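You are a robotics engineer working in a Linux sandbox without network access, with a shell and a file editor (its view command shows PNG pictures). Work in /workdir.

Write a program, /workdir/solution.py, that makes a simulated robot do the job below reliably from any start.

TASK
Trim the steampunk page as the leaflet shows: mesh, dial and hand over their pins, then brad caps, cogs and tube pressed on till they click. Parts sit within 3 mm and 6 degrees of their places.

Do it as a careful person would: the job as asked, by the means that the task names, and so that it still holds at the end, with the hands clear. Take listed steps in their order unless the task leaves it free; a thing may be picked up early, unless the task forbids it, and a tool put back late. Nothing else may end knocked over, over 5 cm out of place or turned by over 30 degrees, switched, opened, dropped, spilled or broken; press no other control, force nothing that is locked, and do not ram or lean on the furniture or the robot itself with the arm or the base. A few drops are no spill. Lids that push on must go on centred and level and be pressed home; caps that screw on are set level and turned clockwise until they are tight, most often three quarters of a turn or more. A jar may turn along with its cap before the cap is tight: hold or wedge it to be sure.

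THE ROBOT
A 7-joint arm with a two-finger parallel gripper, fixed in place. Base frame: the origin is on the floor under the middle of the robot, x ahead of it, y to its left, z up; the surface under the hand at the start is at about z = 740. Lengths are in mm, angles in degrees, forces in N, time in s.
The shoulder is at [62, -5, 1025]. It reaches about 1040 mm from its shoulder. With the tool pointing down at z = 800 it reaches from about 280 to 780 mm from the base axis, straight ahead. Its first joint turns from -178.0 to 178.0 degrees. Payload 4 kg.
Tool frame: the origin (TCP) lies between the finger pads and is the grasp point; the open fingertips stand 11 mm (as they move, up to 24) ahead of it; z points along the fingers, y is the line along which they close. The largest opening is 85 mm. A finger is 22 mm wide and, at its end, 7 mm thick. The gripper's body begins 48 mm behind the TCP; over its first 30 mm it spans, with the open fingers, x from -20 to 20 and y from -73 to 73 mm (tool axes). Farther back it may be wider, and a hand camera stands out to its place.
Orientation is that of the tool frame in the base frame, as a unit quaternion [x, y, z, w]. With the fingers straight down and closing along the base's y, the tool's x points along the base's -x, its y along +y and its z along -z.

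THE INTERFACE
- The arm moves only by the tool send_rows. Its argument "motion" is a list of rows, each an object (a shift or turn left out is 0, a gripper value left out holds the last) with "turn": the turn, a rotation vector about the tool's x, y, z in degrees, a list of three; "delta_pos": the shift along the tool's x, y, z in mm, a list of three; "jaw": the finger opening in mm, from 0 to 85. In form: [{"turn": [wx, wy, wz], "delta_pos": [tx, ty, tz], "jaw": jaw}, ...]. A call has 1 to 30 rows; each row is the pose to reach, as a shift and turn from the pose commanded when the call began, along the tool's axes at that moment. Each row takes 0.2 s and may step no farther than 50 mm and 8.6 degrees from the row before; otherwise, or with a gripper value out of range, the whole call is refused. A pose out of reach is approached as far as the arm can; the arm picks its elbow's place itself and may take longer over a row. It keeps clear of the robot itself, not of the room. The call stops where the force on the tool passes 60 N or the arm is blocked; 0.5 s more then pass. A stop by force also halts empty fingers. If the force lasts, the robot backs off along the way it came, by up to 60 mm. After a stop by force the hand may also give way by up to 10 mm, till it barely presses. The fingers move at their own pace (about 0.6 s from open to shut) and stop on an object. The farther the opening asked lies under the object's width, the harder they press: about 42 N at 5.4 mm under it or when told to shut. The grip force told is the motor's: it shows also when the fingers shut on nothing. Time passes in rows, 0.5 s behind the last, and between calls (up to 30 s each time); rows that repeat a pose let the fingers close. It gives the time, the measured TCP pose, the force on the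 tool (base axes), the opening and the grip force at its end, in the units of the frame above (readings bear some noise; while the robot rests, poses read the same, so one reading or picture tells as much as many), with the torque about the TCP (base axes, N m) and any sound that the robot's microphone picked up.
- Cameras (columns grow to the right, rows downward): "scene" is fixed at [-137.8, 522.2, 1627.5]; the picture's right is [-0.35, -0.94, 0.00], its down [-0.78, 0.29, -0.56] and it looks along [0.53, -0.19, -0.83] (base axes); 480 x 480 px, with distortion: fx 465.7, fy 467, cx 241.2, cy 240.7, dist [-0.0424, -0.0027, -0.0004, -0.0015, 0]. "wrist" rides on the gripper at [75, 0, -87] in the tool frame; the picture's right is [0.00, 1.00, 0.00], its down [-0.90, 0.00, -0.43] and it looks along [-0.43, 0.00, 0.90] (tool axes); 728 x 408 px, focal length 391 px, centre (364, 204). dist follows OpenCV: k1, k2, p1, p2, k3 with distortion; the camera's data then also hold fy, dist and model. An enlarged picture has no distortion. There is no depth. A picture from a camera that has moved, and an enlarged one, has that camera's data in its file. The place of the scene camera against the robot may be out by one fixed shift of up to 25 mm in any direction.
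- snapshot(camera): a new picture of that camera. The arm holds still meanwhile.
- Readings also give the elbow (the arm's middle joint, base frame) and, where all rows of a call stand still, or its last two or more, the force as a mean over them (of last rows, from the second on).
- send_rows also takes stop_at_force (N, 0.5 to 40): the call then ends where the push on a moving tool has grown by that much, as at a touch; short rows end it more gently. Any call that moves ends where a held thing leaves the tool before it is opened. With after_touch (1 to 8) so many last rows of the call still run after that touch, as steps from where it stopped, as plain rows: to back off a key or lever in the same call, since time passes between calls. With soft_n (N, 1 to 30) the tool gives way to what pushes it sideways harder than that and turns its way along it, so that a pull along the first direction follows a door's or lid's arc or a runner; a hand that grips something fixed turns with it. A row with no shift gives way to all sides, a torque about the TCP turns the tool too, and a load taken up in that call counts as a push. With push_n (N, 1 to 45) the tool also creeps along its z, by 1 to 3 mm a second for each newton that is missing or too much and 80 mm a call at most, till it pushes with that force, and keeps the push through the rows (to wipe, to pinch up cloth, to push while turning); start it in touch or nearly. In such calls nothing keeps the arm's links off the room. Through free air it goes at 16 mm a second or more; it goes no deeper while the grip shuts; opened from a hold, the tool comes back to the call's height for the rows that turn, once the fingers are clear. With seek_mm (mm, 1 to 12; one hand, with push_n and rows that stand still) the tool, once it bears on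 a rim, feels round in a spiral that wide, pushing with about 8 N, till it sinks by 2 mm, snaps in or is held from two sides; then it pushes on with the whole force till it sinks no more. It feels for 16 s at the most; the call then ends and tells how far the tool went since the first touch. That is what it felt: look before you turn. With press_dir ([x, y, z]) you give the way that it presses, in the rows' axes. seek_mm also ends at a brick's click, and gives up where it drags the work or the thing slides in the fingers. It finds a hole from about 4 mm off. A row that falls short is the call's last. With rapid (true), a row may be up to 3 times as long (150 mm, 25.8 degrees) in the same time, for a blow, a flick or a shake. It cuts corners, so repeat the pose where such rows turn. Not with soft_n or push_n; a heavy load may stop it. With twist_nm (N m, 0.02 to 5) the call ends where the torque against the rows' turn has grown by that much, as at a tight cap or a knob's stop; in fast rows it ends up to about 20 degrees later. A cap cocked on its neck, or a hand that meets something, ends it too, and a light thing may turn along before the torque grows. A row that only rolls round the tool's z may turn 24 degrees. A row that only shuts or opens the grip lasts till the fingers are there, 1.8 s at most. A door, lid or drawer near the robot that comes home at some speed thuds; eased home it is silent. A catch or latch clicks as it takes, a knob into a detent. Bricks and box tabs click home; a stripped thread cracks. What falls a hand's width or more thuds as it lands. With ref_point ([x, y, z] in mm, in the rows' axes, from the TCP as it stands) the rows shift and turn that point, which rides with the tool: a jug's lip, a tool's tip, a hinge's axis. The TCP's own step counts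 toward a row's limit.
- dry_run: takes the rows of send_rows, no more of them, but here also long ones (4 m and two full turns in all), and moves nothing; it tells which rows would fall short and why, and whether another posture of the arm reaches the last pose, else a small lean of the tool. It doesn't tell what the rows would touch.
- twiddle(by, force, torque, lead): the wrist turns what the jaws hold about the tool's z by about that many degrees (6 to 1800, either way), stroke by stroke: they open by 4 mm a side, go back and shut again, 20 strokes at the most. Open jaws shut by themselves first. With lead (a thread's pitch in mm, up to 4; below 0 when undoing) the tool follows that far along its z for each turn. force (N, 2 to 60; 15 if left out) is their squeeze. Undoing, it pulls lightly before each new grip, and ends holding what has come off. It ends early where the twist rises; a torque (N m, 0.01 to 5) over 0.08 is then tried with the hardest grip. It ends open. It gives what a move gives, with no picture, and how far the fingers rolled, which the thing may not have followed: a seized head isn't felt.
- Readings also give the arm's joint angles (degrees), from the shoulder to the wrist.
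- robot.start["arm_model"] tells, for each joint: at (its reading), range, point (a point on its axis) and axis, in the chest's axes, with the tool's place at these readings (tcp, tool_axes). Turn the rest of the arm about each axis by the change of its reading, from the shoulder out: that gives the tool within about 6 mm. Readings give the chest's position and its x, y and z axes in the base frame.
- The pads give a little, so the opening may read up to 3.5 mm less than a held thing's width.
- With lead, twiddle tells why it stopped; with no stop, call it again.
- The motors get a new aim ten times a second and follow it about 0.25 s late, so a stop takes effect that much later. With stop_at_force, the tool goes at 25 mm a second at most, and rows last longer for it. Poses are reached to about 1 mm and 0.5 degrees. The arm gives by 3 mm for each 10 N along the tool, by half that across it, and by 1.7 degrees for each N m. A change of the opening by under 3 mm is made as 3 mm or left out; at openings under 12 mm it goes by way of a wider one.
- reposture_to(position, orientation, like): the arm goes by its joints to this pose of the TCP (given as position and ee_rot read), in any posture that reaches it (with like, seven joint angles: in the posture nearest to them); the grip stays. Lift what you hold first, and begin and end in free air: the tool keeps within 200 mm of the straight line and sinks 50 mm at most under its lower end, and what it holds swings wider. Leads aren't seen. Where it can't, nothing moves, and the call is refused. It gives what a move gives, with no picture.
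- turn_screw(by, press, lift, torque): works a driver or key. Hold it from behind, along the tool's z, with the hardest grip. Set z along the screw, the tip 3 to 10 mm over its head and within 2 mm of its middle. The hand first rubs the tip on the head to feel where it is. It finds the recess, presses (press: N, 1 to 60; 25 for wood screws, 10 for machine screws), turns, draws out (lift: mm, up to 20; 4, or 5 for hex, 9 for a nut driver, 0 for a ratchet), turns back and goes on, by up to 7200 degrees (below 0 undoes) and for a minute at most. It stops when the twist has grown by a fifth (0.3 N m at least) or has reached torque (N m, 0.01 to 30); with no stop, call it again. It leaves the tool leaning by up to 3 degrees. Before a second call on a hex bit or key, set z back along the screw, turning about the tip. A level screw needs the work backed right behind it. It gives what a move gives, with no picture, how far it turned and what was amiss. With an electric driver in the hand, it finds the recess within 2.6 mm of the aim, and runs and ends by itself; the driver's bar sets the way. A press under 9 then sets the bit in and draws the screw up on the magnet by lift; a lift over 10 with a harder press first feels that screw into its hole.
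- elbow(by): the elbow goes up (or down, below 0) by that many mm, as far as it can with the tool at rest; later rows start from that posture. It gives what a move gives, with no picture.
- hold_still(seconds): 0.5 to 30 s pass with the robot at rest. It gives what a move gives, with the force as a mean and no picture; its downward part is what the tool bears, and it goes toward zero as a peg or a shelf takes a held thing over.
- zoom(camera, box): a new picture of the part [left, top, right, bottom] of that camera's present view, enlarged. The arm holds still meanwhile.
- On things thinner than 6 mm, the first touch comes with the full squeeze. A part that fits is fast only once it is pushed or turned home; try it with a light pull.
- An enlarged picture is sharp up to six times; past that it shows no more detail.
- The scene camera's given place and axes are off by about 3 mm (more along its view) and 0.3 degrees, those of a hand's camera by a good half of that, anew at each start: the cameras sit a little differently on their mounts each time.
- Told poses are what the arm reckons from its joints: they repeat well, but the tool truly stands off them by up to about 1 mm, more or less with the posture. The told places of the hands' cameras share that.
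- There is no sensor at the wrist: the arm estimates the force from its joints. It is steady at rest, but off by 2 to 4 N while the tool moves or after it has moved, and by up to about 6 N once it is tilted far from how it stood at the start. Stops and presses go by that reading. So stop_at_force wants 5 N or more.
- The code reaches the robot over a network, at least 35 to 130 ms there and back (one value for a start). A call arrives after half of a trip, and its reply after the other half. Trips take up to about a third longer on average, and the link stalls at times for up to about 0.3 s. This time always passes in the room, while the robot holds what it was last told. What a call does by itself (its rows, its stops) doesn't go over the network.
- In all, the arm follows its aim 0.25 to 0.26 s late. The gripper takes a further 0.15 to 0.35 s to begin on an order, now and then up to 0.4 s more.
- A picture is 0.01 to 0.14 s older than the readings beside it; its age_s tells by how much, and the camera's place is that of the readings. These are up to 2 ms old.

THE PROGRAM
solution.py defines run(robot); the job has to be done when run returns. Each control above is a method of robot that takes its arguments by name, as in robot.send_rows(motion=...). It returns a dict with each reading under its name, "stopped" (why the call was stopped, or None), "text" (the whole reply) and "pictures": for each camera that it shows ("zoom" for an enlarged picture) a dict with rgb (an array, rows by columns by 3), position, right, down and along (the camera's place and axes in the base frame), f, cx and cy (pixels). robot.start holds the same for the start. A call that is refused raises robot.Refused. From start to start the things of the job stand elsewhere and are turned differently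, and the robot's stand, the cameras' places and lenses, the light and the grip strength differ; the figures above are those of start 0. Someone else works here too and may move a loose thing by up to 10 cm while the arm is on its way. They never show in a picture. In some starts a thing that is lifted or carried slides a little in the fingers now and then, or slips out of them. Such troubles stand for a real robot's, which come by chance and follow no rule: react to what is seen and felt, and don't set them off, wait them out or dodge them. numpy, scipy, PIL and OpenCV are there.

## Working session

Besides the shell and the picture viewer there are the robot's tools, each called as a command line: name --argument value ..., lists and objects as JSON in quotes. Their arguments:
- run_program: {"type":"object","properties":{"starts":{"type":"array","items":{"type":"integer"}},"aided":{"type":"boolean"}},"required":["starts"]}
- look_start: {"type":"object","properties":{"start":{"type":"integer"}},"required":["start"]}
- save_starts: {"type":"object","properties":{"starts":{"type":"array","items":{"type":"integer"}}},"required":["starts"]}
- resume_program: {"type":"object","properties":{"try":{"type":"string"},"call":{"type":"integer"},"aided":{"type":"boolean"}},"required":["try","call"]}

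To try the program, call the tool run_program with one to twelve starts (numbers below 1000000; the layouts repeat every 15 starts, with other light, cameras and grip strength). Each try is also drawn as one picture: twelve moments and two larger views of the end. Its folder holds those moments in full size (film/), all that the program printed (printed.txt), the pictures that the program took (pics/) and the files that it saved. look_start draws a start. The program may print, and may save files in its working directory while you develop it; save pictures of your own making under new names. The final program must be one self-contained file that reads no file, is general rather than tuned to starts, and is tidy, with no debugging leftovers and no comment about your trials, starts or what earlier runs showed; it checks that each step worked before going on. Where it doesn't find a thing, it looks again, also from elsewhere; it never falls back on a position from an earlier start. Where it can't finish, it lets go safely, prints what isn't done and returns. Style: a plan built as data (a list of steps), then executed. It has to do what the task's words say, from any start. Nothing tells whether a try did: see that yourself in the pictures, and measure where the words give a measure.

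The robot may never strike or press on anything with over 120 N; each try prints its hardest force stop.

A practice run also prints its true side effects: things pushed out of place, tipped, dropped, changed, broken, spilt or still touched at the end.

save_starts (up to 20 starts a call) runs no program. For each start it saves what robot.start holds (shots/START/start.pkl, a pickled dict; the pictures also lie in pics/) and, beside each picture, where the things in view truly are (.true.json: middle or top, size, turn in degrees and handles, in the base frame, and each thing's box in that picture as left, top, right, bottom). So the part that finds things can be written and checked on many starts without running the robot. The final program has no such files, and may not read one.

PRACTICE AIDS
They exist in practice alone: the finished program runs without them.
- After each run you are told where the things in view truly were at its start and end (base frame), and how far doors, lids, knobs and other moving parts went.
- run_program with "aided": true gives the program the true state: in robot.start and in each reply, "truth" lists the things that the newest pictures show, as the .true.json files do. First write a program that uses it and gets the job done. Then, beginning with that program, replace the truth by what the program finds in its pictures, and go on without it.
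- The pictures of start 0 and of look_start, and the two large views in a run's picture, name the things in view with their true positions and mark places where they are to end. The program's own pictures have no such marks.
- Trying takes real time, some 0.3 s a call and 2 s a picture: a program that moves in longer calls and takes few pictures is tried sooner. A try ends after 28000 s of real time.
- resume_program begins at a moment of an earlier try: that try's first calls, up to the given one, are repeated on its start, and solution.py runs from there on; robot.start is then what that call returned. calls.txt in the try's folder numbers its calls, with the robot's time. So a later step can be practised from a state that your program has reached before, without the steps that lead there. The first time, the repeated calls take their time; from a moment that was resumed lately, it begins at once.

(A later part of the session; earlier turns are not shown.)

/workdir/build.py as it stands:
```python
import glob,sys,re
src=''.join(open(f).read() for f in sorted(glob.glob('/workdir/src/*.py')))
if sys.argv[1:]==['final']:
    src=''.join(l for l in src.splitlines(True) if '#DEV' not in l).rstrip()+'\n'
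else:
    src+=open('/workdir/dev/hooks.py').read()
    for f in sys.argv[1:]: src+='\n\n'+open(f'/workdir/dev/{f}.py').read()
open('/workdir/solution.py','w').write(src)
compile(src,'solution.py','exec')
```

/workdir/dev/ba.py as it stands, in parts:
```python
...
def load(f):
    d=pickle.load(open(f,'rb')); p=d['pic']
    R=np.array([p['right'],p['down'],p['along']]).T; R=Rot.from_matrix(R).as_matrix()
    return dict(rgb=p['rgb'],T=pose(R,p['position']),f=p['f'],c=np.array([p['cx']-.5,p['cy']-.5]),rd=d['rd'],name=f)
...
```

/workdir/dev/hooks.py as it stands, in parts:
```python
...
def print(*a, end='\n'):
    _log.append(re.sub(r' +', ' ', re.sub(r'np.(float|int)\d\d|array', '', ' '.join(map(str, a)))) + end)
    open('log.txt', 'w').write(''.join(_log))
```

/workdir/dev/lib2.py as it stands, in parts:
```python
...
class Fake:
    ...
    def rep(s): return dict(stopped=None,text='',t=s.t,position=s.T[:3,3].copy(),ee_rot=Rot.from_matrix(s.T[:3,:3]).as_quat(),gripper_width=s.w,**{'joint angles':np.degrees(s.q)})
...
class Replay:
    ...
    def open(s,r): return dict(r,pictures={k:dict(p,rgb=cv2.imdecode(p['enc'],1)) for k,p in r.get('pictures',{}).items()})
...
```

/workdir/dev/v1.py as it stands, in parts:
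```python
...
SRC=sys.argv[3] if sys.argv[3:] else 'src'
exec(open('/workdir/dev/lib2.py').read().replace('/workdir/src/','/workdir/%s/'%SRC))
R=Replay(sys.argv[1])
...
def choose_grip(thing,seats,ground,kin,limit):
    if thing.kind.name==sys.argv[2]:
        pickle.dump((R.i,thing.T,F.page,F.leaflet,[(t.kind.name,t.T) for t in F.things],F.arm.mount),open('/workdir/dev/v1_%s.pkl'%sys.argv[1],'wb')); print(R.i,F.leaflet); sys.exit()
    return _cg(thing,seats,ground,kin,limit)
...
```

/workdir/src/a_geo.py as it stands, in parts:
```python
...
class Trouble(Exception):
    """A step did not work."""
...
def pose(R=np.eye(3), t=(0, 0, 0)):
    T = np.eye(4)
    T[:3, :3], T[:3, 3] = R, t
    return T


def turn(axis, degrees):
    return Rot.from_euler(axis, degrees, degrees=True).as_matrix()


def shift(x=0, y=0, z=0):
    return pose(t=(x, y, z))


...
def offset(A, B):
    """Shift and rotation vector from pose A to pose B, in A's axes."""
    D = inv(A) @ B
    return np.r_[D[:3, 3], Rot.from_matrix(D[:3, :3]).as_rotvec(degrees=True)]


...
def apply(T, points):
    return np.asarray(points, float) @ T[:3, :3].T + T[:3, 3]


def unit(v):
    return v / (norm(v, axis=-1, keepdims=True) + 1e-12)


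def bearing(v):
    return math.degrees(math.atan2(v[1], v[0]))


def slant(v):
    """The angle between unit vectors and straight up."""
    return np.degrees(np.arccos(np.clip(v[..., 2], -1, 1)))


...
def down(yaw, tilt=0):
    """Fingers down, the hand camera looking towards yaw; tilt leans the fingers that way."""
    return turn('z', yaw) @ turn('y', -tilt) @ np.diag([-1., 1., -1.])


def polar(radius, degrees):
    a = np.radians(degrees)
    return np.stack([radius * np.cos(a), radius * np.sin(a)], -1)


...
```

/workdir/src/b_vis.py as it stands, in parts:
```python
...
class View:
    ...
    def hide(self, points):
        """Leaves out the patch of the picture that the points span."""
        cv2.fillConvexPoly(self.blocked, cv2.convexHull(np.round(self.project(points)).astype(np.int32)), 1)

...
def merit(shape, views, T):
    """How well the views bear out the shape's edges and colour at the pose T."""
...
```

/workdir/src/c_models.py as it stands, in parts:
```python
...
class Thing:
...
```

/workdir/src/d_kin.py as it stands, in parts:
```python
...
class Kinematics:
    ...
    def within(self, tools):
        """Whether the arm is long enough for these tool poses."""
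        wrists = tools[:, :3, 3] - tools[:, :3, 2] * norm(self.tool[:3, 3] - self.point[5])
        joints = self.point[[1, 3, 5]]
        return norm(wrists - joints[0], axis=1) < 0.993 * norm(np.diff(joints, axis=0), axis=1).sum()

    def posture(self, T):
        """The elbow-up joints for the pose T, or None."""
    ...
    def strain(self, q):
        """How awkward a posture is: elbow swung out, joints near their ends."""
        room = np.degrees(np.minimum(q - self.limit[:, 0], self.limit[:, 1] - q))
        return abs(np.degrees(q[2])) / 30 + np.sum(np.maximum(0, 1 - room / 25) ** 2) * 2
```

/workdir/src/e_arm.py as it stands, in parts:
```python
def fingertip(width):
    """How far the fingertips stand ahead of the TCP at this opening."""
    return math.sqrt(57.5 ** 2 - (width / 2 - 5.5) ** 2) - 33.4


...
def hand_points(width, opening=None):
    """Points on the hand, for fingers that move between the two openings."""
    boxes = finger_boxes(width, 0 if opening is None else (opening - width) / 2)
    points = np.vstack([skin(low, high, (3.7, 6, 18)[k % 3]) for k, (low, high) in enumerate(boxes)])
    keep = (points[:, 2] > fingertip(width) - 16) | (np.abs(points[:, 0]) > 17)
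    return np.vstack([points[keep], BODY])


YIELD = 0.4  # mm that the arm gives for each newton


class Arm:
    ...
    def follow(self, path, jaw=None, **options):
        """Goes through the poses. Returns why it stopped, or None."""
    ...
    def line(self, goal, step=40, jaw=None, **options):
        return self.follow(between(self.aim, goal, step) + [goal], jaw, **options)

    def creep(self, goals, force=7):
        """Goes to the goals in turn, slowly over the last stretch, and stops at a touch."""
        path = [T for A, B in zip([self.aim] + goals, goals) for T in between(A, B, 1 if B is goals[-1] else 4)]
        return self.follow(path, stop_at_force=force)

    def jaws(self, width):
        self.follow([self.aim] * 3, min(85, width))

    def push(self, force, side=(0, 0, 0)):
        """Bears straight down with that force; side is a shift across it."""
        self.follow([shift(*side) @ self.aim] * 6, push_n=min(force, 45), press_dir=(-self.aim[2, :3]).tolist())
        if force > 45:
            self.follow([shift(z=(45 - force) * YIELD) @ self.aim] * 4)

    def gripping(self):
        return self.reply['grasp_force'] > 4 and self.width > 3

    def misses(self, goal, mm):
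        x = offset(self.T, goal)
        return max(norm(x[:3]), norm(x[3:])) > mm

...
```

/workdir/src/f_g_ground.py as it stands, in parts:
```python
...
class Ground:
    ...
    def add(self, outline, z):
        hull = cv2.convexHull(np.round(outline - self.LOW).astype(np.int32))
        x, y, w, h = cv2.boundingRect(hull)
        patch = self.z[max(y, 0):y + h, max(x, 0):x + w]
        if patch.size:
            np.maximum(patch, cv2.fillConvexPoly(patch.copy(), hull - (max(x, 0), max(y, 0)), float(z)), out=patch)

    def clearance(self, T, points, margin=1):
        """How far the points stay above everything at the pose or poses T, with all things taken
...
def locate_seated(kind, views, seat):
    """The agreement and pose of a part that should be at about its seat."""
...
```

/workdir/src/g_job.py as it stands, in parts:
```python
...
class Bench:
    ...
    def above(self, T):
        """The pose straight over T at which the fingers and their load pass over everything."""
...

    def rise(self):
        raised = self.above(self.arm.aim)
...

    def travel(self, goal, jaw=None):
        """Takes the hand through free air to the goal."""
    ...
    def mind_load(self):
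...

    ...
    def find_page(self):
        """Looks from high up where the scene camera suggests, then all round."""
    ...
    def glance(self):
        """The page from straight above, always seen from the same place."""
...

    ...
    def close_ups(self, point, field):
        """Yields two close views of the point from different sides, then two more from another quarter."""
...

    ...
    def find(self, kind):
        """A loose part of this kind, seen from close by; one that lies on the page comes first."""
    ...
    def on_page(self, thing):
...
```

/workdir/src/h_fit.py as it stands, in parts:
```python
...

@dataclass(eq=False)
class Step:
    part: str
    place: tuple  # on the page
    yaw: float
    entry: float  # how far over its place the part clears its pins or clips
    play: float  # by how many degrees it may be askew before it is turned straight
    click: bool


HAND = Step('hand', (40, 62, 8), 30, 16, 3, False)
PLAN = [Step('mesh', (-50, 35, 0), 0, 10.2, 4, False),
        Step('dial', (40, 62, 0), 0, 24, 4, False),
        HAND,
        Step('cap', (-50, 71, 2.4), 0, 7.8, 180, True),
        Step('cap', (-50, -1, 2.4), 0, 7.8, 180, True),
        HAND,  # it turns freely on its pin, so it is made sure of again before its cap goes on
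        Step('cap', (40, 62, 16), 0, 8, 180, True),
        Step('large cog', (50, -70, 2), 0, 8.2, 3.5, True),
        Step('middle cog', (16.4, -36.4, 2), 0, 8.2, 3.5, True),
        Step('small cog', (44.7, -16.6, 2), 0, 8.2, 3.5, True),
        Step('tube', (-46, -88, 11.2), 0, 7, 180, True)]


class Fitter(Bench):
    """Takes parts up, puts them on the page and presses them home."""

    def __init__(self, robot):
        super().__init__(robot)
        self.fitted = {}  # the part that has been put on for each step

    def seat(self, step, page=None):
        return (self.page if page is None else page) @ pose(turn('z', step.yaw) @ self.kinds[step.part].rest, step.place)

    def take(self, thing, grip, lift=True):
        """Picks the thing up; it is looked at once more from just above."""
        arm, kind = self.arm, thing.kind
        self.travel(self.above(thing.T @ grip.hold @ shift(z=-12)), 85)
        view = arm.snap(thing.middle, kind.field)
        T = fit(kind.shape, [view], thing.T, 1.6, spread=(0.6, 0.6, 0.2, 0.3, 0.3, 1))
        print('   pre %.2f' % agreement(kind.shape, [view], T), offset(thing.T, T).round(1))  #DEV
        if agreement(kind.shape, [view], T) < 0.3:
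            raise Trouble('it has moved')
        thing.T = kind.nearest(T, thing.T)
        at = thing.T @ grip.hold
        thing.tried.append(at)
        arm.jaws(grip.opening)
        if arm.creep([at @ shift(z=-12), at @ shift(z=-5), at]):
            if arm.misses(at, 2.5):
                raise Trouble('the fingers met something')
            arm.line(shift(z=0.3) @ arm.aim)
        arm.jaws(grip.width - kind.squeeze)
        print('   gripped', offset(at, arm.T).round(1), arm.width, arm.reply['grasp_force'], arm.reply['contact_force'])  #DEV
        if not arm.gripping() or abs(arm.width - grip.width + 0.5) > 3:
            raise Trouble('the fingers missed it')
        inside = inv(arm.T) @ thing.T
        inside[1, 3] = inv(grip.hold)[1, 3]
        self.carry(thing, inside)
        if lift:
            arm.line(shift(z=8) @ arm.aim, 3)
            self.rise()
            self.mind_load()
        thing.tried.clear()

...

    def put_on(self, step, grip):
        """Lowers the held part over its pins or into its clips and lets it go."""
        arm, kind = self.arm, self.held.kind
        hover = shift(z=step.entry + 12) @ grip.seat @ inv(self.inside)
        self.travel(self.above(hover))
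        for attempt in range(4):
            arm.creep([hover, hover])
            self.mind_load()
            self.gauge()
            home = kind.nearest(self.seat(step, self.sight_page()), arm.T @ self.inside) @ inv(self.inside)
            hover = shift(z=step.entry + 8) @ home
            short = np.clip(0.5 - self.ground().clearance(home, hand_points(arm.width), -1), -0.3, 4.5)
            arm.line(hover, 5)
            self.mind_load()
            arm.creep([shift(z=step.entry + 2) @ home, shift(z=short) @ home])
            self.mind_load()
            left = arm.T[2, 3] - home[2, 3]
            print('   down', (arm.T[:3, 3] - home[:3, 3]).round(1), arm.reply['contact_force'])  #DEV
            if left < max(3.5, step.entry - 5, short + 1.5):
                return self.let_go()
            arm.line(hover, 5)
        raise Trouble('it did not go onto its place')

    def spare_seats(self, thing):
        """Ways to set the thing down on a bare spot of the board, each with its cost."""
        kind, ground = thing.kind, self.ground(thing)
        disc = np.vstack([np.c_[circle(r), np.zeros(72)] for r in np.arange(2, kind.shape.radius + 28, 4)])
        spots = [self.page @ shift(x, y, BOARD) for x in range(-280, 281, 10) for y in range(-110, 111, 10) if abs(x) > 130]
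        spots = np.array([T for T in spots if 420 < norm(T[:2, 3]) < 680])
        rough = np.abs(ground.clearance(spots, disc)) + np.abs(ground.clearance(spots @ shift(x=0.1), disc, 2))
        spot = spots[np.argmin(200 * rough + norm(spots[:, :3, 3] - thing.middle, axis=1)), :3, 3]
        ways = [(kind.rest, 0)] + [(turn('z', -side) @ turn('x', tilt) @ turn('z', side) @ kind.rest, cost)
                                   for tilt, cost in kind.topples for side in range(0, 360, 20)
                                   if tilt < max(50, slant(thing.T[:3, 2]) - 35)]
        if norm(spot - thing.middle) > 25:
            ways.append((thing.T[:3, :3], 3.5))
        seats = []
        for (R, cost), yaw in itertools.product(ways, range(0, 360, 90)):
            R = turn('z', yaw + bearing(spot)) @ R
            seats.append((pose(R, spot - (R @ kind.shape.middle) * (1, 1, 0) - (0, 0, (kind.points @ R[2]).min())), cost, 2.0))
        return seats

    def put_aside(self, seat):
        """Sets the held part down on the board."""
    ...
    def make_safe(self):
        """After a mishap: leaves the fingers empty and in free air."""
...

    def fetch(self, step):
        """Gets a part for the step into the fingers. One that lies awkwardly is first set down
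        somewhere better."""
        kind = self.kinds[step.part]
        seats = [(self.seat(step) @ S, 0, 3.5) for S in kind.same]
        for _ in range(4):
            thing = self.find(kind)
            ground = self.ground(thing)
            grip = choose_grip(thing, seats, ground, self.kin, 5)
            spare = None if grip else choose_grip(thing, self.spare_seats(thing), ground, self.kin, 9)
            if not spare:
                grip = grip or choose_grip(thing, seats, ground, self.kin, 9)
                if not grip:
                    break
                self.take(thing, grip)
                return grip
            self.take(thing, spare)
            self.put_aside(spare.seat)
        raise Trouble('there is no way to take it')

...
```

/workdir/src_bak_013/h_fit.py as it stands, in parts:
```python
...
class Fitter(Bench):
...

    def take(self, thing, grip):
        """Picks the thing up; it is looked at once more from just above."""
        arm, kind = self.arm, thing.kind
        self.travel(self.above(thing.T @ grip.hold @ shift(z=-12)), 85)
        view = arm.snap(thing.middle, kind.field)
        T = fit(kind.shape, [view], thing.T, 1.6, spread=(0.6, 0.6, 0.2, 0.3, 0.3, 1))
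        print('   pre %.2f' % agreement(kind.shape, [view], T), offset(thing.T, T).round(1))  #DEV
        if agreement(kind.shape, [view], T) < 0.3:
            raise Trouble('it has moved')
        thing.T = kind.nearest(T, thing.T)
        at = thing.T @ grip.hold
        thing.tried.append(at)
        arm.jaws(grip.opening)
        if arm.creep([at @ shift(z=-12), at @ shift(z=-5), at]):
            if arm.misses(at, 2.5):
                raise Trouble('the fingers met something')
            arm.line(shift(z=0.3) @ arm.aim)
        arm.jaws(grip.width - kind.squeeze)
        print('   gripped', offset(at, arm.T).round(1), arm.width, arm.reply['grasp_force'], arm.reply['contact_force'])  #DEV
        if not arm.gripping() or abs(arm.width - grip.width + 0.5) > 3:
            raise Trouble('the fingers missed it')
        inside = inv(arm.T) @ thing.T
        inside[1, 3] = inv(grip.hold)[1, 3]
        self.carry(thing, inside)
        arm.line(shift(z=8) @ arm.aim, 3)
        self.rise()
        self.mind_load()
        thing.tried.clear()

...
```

View /workdir/runs/016_start39/film.png

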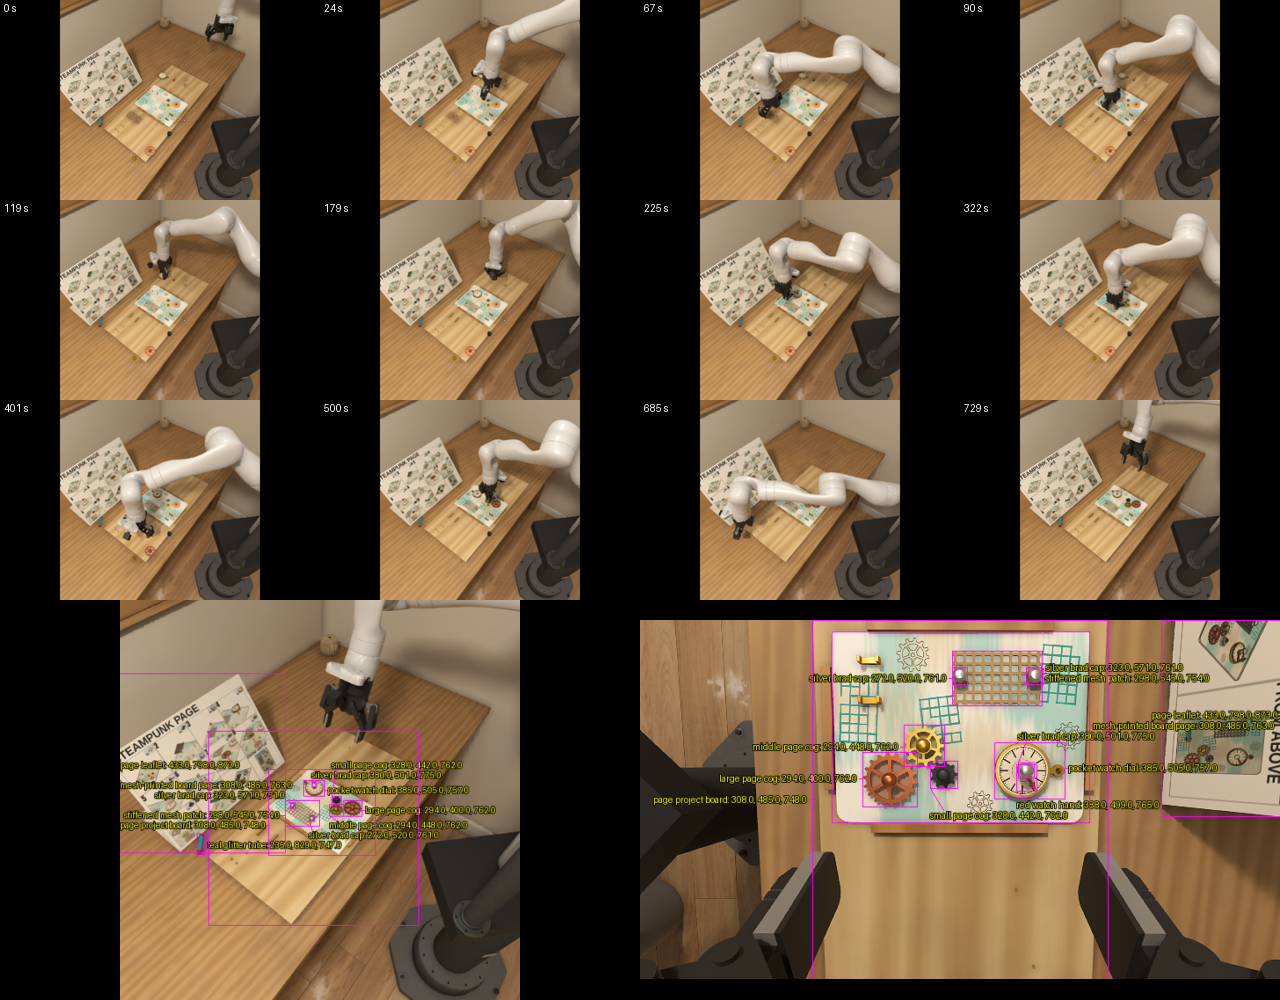

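View /workdir/pics/lf.png

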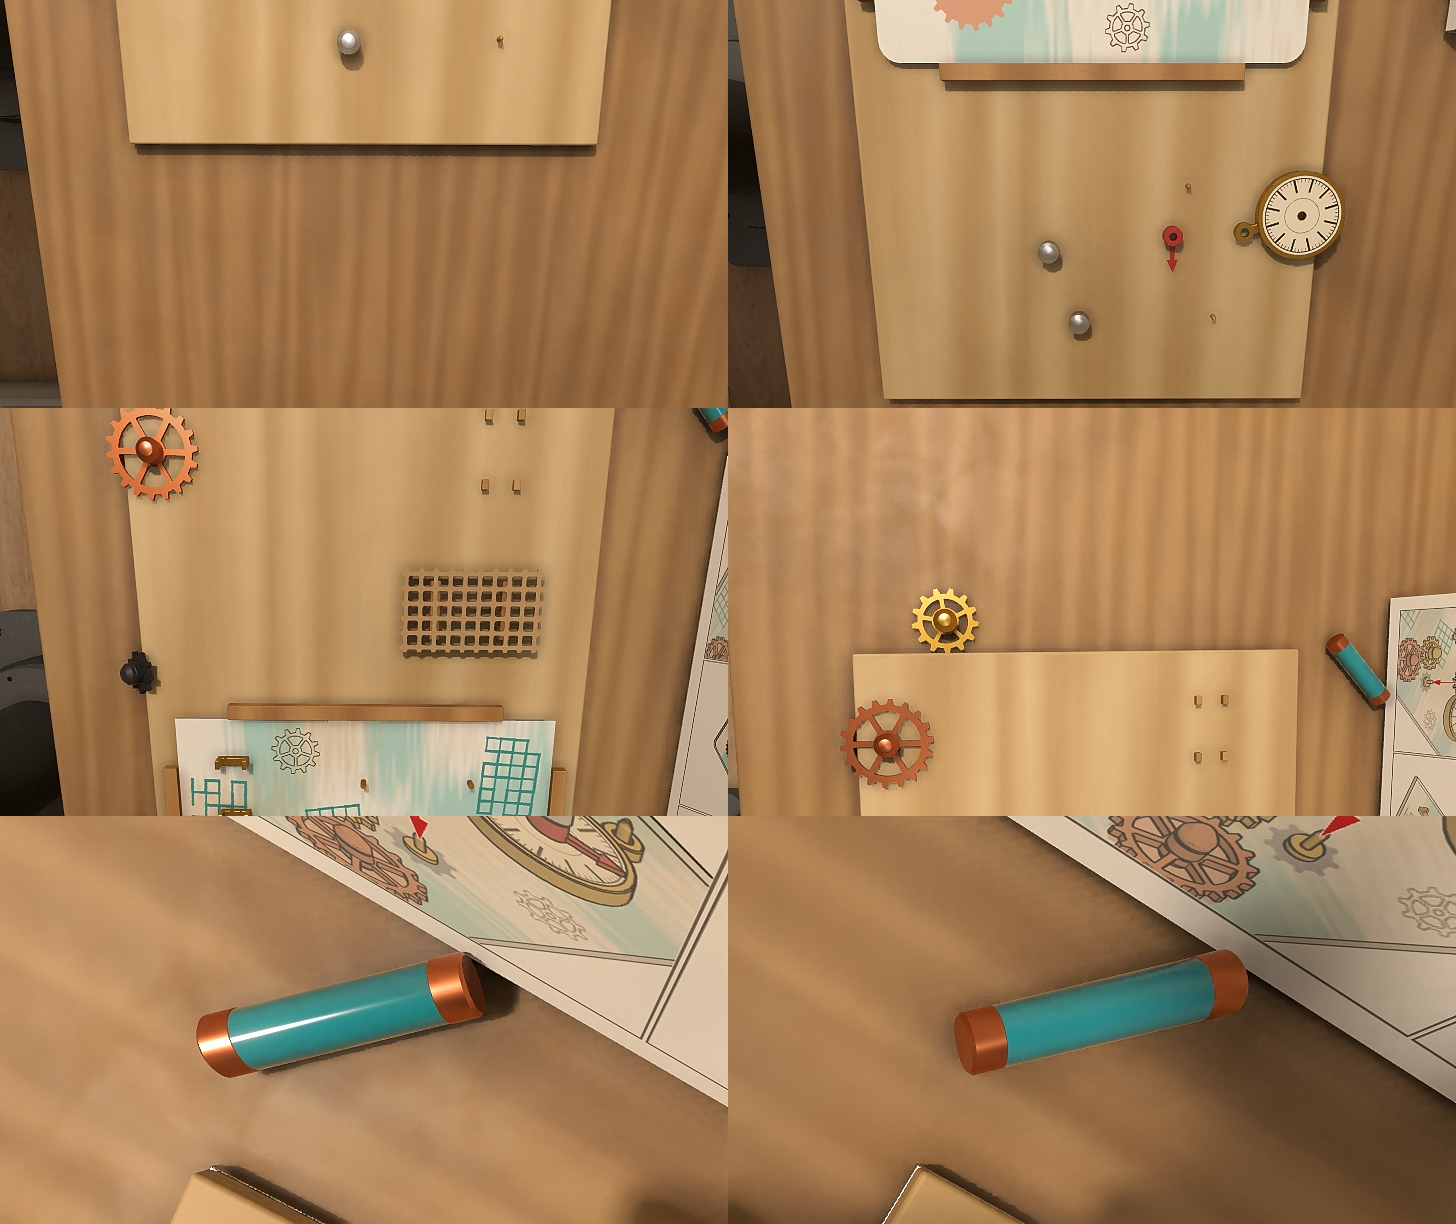

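```bash
cd /workdir && python - <<'EOF'
p='src/e_arm.py'; s=open(p).read()
s=s.replace('''YIELD = 0.4  # mm that the arm gives for each newton
''','''YIELD = 0.4  # mm that the arm gives for each newton
SPLAY = 0.00055  # it gives outwards too: by this share for each mm of reach
''')
old=s[s.index("    def push(self"):s.index("    def gripping")]
new='''    def push(self, force, side=(0, 0, 0)):
        """Bears straight down with that force; side is a shift across it."""
        way = -unit(np.r_[SPLAY * self.T[:2, 3], 1])
        self.follow([shift(*side) @ self.aim] * 6, push_n=min(force, 45), press_dir=(way @ self.aim[:3, :3]).tolist())
        if force > 45:
            self.follow([shift(*way * (force - 45) * YIELD) @ self.aim] * 4)

'''
s=s.replace(old,new); open(p,'w').write(s)

p='src/h_fit.py'; s=open(p).read()
old=s[s.index("@dataclass(eq=False)\nclass Step"):s.index("class Fitter")]
new='''@dataclass(eq=False)
class Place:
    part: str
    at: tuple  # on the page
    yaw: float
    entry: float  # how far over its place the part clears its pins or clips
    click: bool = True
    play: float = 4  # by how many degrees it may be askew when it has been put on


HAND = Place('hand', (40, 62, 8), 30, 16, click=False, play=40)
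PLAN = [('fit', Place('mesh', (-50, 35, 0), 0, 10.2, click=False)),
        ('fit', Place('dial', (40, 62, 0), 0, 24, click=False)),
        ('fit', HAND),
        ('point', HAND),
        ('fit', Place('cap', (40, 62, 16), 0, 8)),
        ('fit', Place('cap', (-50, 71, 2.4), 0, 7.8)),
        ('fit', Place('cap', (-50, -1, 2.4), 0, 7.8)),
        ('fit', Place('large cog', (50, -70, 2), 0, 8.2)),
        ('fit', Place('middle cog', (16.4, -36.4, 2), 0, 8.2)),
        ('fit', Place('small cog', (44.7, -16.6, 2), 0, 8.2)),
        ('fit', Place('tube', (-46, -88, 11.2), 0, 7)),
        ('point', HAND)]  # it turns freely on its pin, so the pressing may have stirred it


'''
s=s.replace(old,new)
old=s[s.index("    def fetch(self"):]
new='''    def shove(self, thing):
        """Pushes a part that cannot be gripped a little way towards more room, with shut fingertips."""
        arm, kind, points = self.arm, thing.kind, hand_points(0)
        full, ground, options = self.ground(), self.ground(thing), []
        floor, outward = apply(thing.T, kind.points)[:, 2].min(), bearing(thing.middle)
        for angle, lean, yaw in itertools.product(range(0, 360, 15), range(0, 41, 5), (0, 180)):
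            way, R = np.r_[polar(1, angle), 0], turn('z', outward) @ turn('y', -lean) @ down(yaw)
            at = pose(R, thing.middle - fingertip(0) * R[:, 2] + 11 * np.r_[polar(np.sign(lean), outward), 0])
            at = shift(z=floor + 1.5 - apply(at, points)[:, 2].min()) @ at
            behind = np.array([shift(*-s * way) @ at for s in range(0, 70, 2)])
            start = behind[np.argmax(full.clearance(behind, points, 2) > 0.5)]
            path, moved = np.array([shift(*s * way) @ start for s in range(0, SHOVE + 5, 2)]), shift(*SHOVE * way) @ thing.T
            if (full.clearance(start, points, 2) > 0.5 and ground.clearance(path, points).min() > 0.5
                    and ground.clearance(moved, kind.points, -1) > -2 and self.kin.within(np.array([start, self.above(start), path[-1]])).all()):
                crowding = sum(np.clip(-ground.clearance(moved, kind.points, margin), 0, 10) for margin in (4, 8, 12, 16))
                options.append((crowding / 10 + abs(norm(moved[:2, 3]) - 550) / 15 + lean / 30 + yaw / 900, start, path[-1], moved))
        for cost, start, end, moved in sorted(options, key=lambda o: o[0]):
            if all(self.kin.posture(T) is not None for T in (self.above(start), start, end)):
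                print('   shove', len(options), cost.round(2), slant(-start[:3, 2]).round(), apply(inv(self.page), [start[:3, 3], end[:3, 3]]).round())  #DEV
                self.travel(self.above(start), 0)
                if not arm.creep([shift(z=8) @ start, start]):
                    arm.creep([end])
                    thing.T = moved
                print('   shoved', offset(end, arm.T).round(1), arm.reply['contact_force'])  #DEV
                arm.line(shift(*3 * unit(start[:3, 3] - end[:3, 3])) @ arm.aim)
                return self.rise()
        raise Trouble('there is no way to take it')

    def fetch(self, place):
        """Gets a part for the place into the fingers. One that lies awkwardly is first moved to
        somewhere better."""
        kind = self.kinds[place.part]
        seats = [(self.seat(place) @ S, 0, 3.5) for S in kind.same]
        for _ in range(4):
            thing = self.find(kind)
            ground = self.ground(thing)
            grip = choose_grip(thing, seats, ground, self.kin, 5)
            spare = None if grip else choose_grip(thing, self.spare_seats(thing), ground, self.kin, 9)
            if spare:
                self.take(thing, spare)
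                self.put_aside(spare.seat)
            elif grip := grip or choose_grip(thing, seats, ground, self.kin, 9):
                self.take(thing, grip)
                return grip
            else:
                self.shove(thing)
        raise Trouble('there is no way to take it')

    def upright_tool(self, tip, yaw):
        """The easier of the two upright tool poses with the fingertips there, closing across yaw."""
        poses = [pose(down(yaw + half), np.add(tip, (0, 0, fingertip(0)))) for half in (0, 180)]
        costs = [np.inf if q is None else self.kin.strain(q) for q in map(self.kin.posture, poses)]
        return poses[np.argmin([cost + norm(offset(self.arm.T, T)[3:]) / 180 for cost, T in zip(costs, poses)])]

    def press(self, place):
        """Presses on the part with the shut fingertips, harder and harder, until it clicks."""
        arm, seat, tip = self.arm, self.seat(place), (0, 0, fingertip(0))
        top = apply(seat, self.kinds[place.part].points)[:, 2].max()
        at = self.upright_tool((*seat[:2, 3], top), bearing(self.page[:3, 0]))
        self.travel(self.above(at), 0)
        arm.creep([shift(z=8) @ at, shift(z=-3) @ at])
        print('   touch', (arm.T[:3, 3] - at[:3, 3]).round(1), arm.reply['contact_force'])  #DEV
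        touched, across = apply(arm.T, tip), np.zeros(3)
        for force in (10, 17, 24, 31, 38, 45, 45, 51):
            if arm.clicks > 0:
                break
            arm.push(force, across)
            across = (0.6 * (touched - apply(arm.T, tip)) + 0.1 * np.array(arm.reply['contact_force'])) * (1, 1, 0)
            print('   push', force, (apply(arm.T, tip) - touched).round(1), arm.reply['contact_force'])  #DEV
        arm.push(2)
        print('   eased', (apply(arm.T, tip) - touched).round(1), arm.reply['contact_force'])  #DEV
        arm.line(shift(z=10) @ arm.aim, 4)
        self.rise()

    def check(self, place, mm, degrees):
        """By how many degrees the part is askew; infinity if it is not on its place within mm.
        If it seems out by more than these limits, it is looked at from more sides."""
        thing, seat, views = self.fitted[place], self.seat(place), []
        kind = thing.kind
        over = [t for t in self.things if t.placed and t is not thing and t.T[2, 3] > seat[2, 3] + 1 and norm(t.middle - thing.middle) < 40]
        for more in self.close_ups(apply(seat, kind.shape.middle), max(100, kind.field)):
            views += more
            page = fit(self.artwork, views, self.page, 1.6, spread=(1, 1, 0.3, 0.02, 0.02, 0.1))
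            for other, view in itertools.product(over, more):
                view.hide(apply(other.T, other.kind.points))
            seat = self.seat(place, page)
            score, thing.T = locate_seated(kind, views, seat)
            off, turned = thing.T[:3, 3] - seat[:3, 3], offset(seat, thing.T)[3:]
            print('   check %.2f' % score, off.round(1), turned.round(1), offset(self.page, page)[:3].round(1), np.round(sorted(merit(kind.shape, views, thing.T @ S) for S in kind.twins)[-2:], 2))  #DEV
            there = score > 0.4 and max(norm(off[:2]), abs(off[2]) - 0.7) < mm and norm(turned[:2]) < 9
            askew = turned[2] if there else np.inf
            if abs(askew) < degrees:
                break
        return askew

    def fit(self, place):
        """Does what is still to be done to fit a part at the place, and checks it."""
        if place not in self.fitted:
            grip = self.fetch(place)
            thing, self.arm.clicks = self.held, 0
            self.put_on(place, grip)
            self.fitted[place], thing.placed, thing.clicked = thing, True, self.arm.clicks > 0
        thing = self.fitted[place]
        if not thing.clicked and abs(self.check(place, 2.2, place.play)) > place.play:
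            thing.placed = False
            del self.fitted[place]
            raise Trouble('it does not sit right')
        if place.click and not thing.clicked:
            self.arm.clicks = 0
            self.press(place)
            thing.clicked = self.arm.clicks > 0
            if not thing.clicked:
                raise Trouble('it did not click home')
        self.duds = []
        if not any(self.on_page(t) for t in self.things if not t.placed):
            self.glances[1:] = [self.glance()]

    def point(self, place):
        """Turns the watch hand to its angle: the fingers close round its arrowhead, just short of
        gripping it, so this also works under its cap."""
        arm, seat, lead = self.arm, self.seat(place), 0
        for attempt, play in enumerate((2.5, 2.5, 3, 3.5, 4, 4.5)):
            askew = self.check(place, 3, play)
            if abs(askew) < play:
                return
            if askew == np.inf:
                break
            lead -= 0.7 * askew * (attempt > 0 and abs(askew) < 8)
            yaw = bearing(seat[:3, 0]) + askew - np.clip(askew, -25, 25) + lead
            at = self.upright_tool((*(self.fitted[place].T[:2, 3] + polar(20, yaw)), seat[2, 3] + 0.2), yaw)
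            self.travel(self.above(at), 34)
            arm.creep([shift(z=8) @ at, at])
            print('   pointing', lead, offset(at, arm.T).round(1), arm.reply['contact_force'])  #DEV
            if not arm.misses(at, 2):
                arm.jaws(7.8)
                print('   shut', arm.width, arm.reply['grasp_force'], offset(at, arm.T).round(1), arm.reply['contact_force'])  #DEV
                arm.jaws(18)
            arm.line(shift(z=10) @ arm.aim, 4)
            self.rise()
        raise Trouble('it does not point right')

    def insist(self, action, place):
        """Does a step of the plan, and after a mishap starts it again from how things then lie."""
        for tries_left in reversed(range(7)):
            try:
                return getattr(self, action)(place)
            except Trouble as trouble:
                print('TROUBLE', trouble)  #DEV
                self.make_safe()
                if not tries_left:
                    raise Trouble(f'{place.part}: {trouble}') from trouble

    def wind_up(self):
        """Checks all that was fitted and takes the hand away. Returns the places that are done."""
        done = []
        with contextlib.suppress(Trouble, self.robot.Refused):
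            if self.page is not None:
                self.make_safe()
                for place, thing in self.fitted.items():
                    if thing.clicked == place.click and abs(self.check(place, 3, 6)) < 6:
                        done.append(place)
                self.glance()
        return done


def run(robot):
    fitter = Fitter(robot)
    try:
        fitter.find_page()
        for action, place in PLAN:
            print('==', action, place.part, fitter.arm.reply['t'], round(time.process_time()))  #DEV
            fitter.insist(action, place)
    except (Trouble, robot.Refused) as trouble:
        print('Stopped:', trouble)
    print('== final', fitter.arm.reply['t'], round(time.process_time()))  #DEV
    done = fitter.wind_up()
    left = [place.part for action, place in PLAN if action == 'fit' and place not in done]
    print('Not done: ' + ', '.join(left) if left else 'The page is trimmed.')
'''
s=s.replace(old,new)
s=s.replace('''the part that has been put on for each step''','the part that has been put on at each place')
s=s.replace('''    def seat(self, step, page=None):
        return (self.page if page is None else page) @ pose(turn('z', step.yaw) @ self.kinds[step.part].rest, step.place)''','''    def seat(self, place, page=None):
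        return (self.page if page is None else page) @ pose(turn('z', place.yaw) @ self.kinds[place.part].rest, place.at)''')
s=s.replace("def take(self, thing, grip, lift=True):","def take(self, thing, grip):")
s=s.replace('''        if lift:
            arm.line(shift(z=8) @ arm.aim, 3)
            self.rise()
            self.mind_load()
''','''        arm.line(shift(z=8) @ arm.aim, 3)
        self.rise()
        self.mind_load()
''')
a=s.index("    def put_on"); b=s.index("    def spare_seats")
s=s[:a]+s[a:b].replace('step.entry','place.entry').replace('(self, step,','(self, place,').replace('self.seat(step,','self.seat(place,')+s[b:]
s=s.replace("\n\nclass Fitter","SHOVE = 22  # how far a part is pushed at a time\n\n\nclass Fitter").replace("stirred it\n\nSHOVE","stirred it\nSHOVE")
open(p,'w').write(s)
EOF
grep -n "step" src/h_fit.py; sed -n 24,32p src/h_fit.py
cat > dev/v2.py <<'EOF'
exec(open('/workdir/dev/lib2.py').read())
i,T,page,leaflet,things,mount=pickle.load(open('/workdir/dev/v1_016_start39.pkl','rb'))
F=Fitter(Fake(9)); F.page=page; F.leaflet=leaflet; F.things=[Thing(F.kinds[k],U) for k,U in things]
t=[t for t in F.things if t.kind.name=='tube'][0]
Fake.elbow=lambda s,by:s.rep()
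_rep=Fake.rep; Fake.rep=lambda s:dict(_rep(s),contact_force=[0,0,0],elbow=0,grasp_force=0)
t0=time.time(); F.shove(t); print(time.time()-t0, apply(inv(page),t.middle))
choose_grip(t,[(F.seat(PLAN[-2][1])@S,0,3.5) for S in t.kind.same],F.ground(t),F.kin,9)
EOF
OMP_NUM_THREADS=1 python dev/v2.py 2>&1 | sed 's/np.float[0-9]*//g;s/array//g' | tail
```

```text
307:        """Does a step of the plan, and after a mishap starts it again from how things then lie."""
        ('fit', Place('tube', (-46, -88, 11.2), 0, 7)),
        ('point', HAND)]  # it turns freely on its pin, so the pressing may have stirred it
SHOVE = 22  # how far a part is pushed at a time


class Fitter(Bench):
    """Takes parts up, puts them on the page and presses them home."""

    def __init__(self, robot):
Traceback (most recent call last):
  File "/workdir/dev/v2.py", line 7, in <module>
    t0=time.time(); F.shove(t); print(time.time()-t0, apply(inv(page),t.middle))
                    ~~~~~~~^^^
  File "<string>", line 1514, in shove
Trouble: there is no way to take it
```

```bash
cd /workdir && python - <<'EOF'
p='src/h_fit.py'; s=open(p).read()
s=s.replace("('fit',","('attach',").replace("def fit(self, place)","def attach(self, place)").replace("action == 'fit'","action == 'attach'")
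a=s.index("    def shove"); b=s.index("    def fetch")
new='''    def shoves(self, thing):
        """Yields ways to push the thing along with the shut fingertips: cost, first and last tool pose."""
        kind, points, full, ground = thing.kind, hand_points(0), self.ground(), self.ground(thing)
        body, outward = apply(thing.T, kind.points), bearing(thing.middle)
        for angle in range(0, 360, 15):
            way, across = np.r_[polar(1, angle), 0], np.r_[polar(1, angle + 90), 0]
            moved = shift(*SHOVE * way) @ thing.T
            if ground.clearance(moved, kind.points, -1) < -2:
                continue
            crowding = sum(np.clip(-ground.clearance(moved, kind.points, margin), 0, 10) for margin in (4, 8, 12, 16))
            for side, lean, yaw in itertools.product((0, -0.3, 0.3), range(0, 41, 5), (0, 180)):
                R = turn('z', outward) @ turn('y', -lean) @ down(yaw)
                at = pose(R, thing.middle + side * np.ptp(body @ across) * across - fingertip(0) * R[:, 2])
                at = shift(z=body[:, 2].min() + 1.5 - apply(at, points)[:, 2].min()) @ at
                path = np.array([shift(*s * way) @ at for s in range(-70, 30, 2)])
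                free = np.flatnonzero(full.clearance(path[:36], points, 2) > 0.5)
                path = path[free.max(initial=0):][:SHOVE // 2 + 3]
                if len(free) and ground.clearance(path, points).min() > 0.5 and self.kin.within(path).all():
                    yield crowding / 10 + abs(norm(moved[:2, 3]) - 550) / 15 + lean / 30 + abs(side), path[0], path[-1]

    def shove(self, thing):
        """Pushes a part that cannot be gripped a little way towards more room."""
        arm = self.arm
        for cost, start, end in sorted(self.shoves(thing), key=lambda option: option[0]):
            if all(self.kin.posture(T) is not None for T in (self.above(start), start, end)):
                print('   shove', cost.round(2), slant(-start[:3, 2]).round(), apply(inv(self.page), [apply(T, (0, 0, 24)) for T in (start, end)]).round().tolist())  #DEV
                way = unit(end[:3, 3] - start[:3, 3])
                self.travel(self.above(start), 0)
                if not arm.creep([shift(z=8) @ start, start]):
                    arm.creep([end])
                    thing.T = shift(*way * max(0, SHOVE - norm(end[:3, 3] - arm.T[:3, 3]))) @ thing.T
                print('   shoved', offset(end, arm.T).round(1), arm.reply['contact_force'])  #DEV
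                arm.line(shift(*-3 * way) @ arm.aim)
                return self.rise()
        raise Trouble('there is no way to take it')

'''
s=s[:a]+new+s[b:]; open(p,'w').write(s)
EOF
OMP_NUM_THREADS=1 python dev/v2.py 2>&1 | sed 's/np.float[0-9]*//g;s/array//g' | tail
```

```text
   shove 22.67 25.0 [[-326.0, 199.0, -7.0], [-307.0, 181.0, -7.0]]
   shoved [ 0. -0.  0.  0. -0. -0.] [0, 0, 0]
0.8245449066162109 [-279.32  177.29   -6.04]
   grip cost 1.67 ((20.0), (0.0), np.int64(19), ([ 0.  ,  0.  , -0.79]), (1.4), (10.4))
```

```bash
cd /workdir && cat > dev/x1.py <<'EOF'
def _yaw(v):
    def act(self, place): place.yaw = v
    return act
for v in (18, 30, 36, 45): setattr(Fitter, 'yaw%d' % v, _yaw(v))
P = PLAN[:]
PLAN[:] = [P[10], P[1], ('yaw18', HAND), P[2], ('yaw30', HAND), P[3], P[4], ('yaw45', HAND), P[3], ('yaw36', HAND), P[3], ('yaw30', HAND), P[3]]
EOF
python build.py x1
```

```text
(no output)
```

run_program --starts '[39,36]' --aided true

```text
start 39: the program ran to its end; ended at 463 s after 275 calls; force stops 0; side effects: none; picture: runs/017_start39/film.png
truly, at the start (base frame, mm): stiffened mesh patch middle [237.0, 647.0, 758.0], turned -45.0 degrees; pocket watch dial middle [526.0, 441.0, 753.0], turned 152.0 degrees; red watch hand middle [489.0, 376.0, 753.0], turned -43.0 degrees; silver brad cap middle [187.0, 373.0, 746.0], turned 23.0 degrees; silver brad cap middle [480.0, 299.0, 755.0], turned 127.0 degrees; silver brad cap middle [433.0, 319.0, 755.0], turned 180.0 degrees; large page cog middle [37.0, 576.0, 756.0], turned -136.0 degrees; middle page cog middle [11.0, 653.0, 747.0], turned 143.0 degrees; small page cog middle [114.0, 465.0, 754.0], turned 72.0 degrees; teal glitter tube middle [235.0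, 829.0, 747.0], turned 177.0 degrees
truly, at the end (base frame, mm): stiffened mesh patch middle [237.0, 647.0, 758.0], turned -45.0 degrees; pocket watch dial middle [385.0, 505.0, 757.0], turned -46.0 degrees; red watch hand middle [388.0, 497.0, 765.0], turned -13.0 degrees; silver brad cap middle [380.0, 499.0, 775.0], turned -43.0 degrees; silver brad cap middle [480.0, 299.0, 755.0], turned 127.0 degrees; silver brad cap middle [433.0, 319.0, 755.0], turned 180.0 degrees; large page cog middle [37.0, 576.0, 756.0], turned -136.0 degrees; middle page cog middle [11.0, 653.0, 747.0], turned 143.0 degrees; small page cog middle [114.0, 465.0, 754.0], turned 72.0 degrees; teal glitter tube middle [213.0, 455.0, 764.0], turned 135.0 degrees; mesh-printed board page middle [308.0, 484.0, 763.0], turned -45.0 degrees; page project board middle [308.0, 484.0, 748.0], turned -45.0 degrees; page leaflet middle [433.0, 798.0, 873.0], turned -46.0 degrees

start 36: the program ran to its end; ended at 467 s after 296 calls; force stops 0; side effects: none; picture: runs/017_start36/film.png
truly, at the start (base frame, mm): stiffened mesh patch middle [272.0, 682.0, 758.0], turned -45.0 degrees; pocket watch dial middle [519.0, 479.0, 753.0], turned -148.0 degrees; red watch hand middle [610.0, 440.0, 753.0], turned 49.0 degrees; silver brad cap middle [475.0, 218.0, 755.0], turned 174.0 degrees; silver brad cap middle [405.0, 415.0, 755.0], turned 93.0 degrees; silver brad cap middle [438.0, 325.0, 755.0], turned -148.0 degrees; large page cog middle [166.0, 556.0, 756.0], turned -171.0 degrees; middle page cog middle [103.0, 687.0, 756.0], turned -108.0 degrees; small page cog middle [124.0, 755.0, 752.0], turned 138.0 degrees; teal glitter tube middle [202.0, 789.0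, 756.0], turned -132.0 degrees; mesh-printed board page middle [343.0, 520.0, 763.0], turned -45.0 degrees; page project board middle [343.0, 520.0, 748.0], turned -45.0 degrees
truly, at the end (base frame, mm): stiffened mesh patch middle [272.0, 682.0, 758.0], turned -45.0 degrees; pocket watch dial middle [420.0, 541.0, 757.0], turned -45.0 degrees; red watch hand middle [424.0, 533.0, 765.0], turned -15.0 degrees; silver brad cap middle [475.0, 218.0, 755.0], turned 174.0 degrees; silver brad cap middle [405.0, 415.0, 755.0], turned 93.0 degrees; silver brad cap middle [415.0, 536.0, 775.0], turned -46.0 degrees; large page cog middle [166.0, 557.0, 756.0], turned -171.0 degrees; middle page cog middle [103.0, 687.0, 756.0], turned -108.0 degrees; small page cog middle [123.0, 755.0, 752.0], turned 138.0 degrees; teal glitter tube middle [248.0, 490.0, 764.0], turned -45.0 degrees; mesh-printed board page middle [343.0, 520.0, 763.0], turned -45.0 degrees; page project board middle [343.0, 520.0, 748.0], turned -45.0 degrees; page leaflet middle [588.0, 694.0, 873.0], turned -37.0 degrees
```

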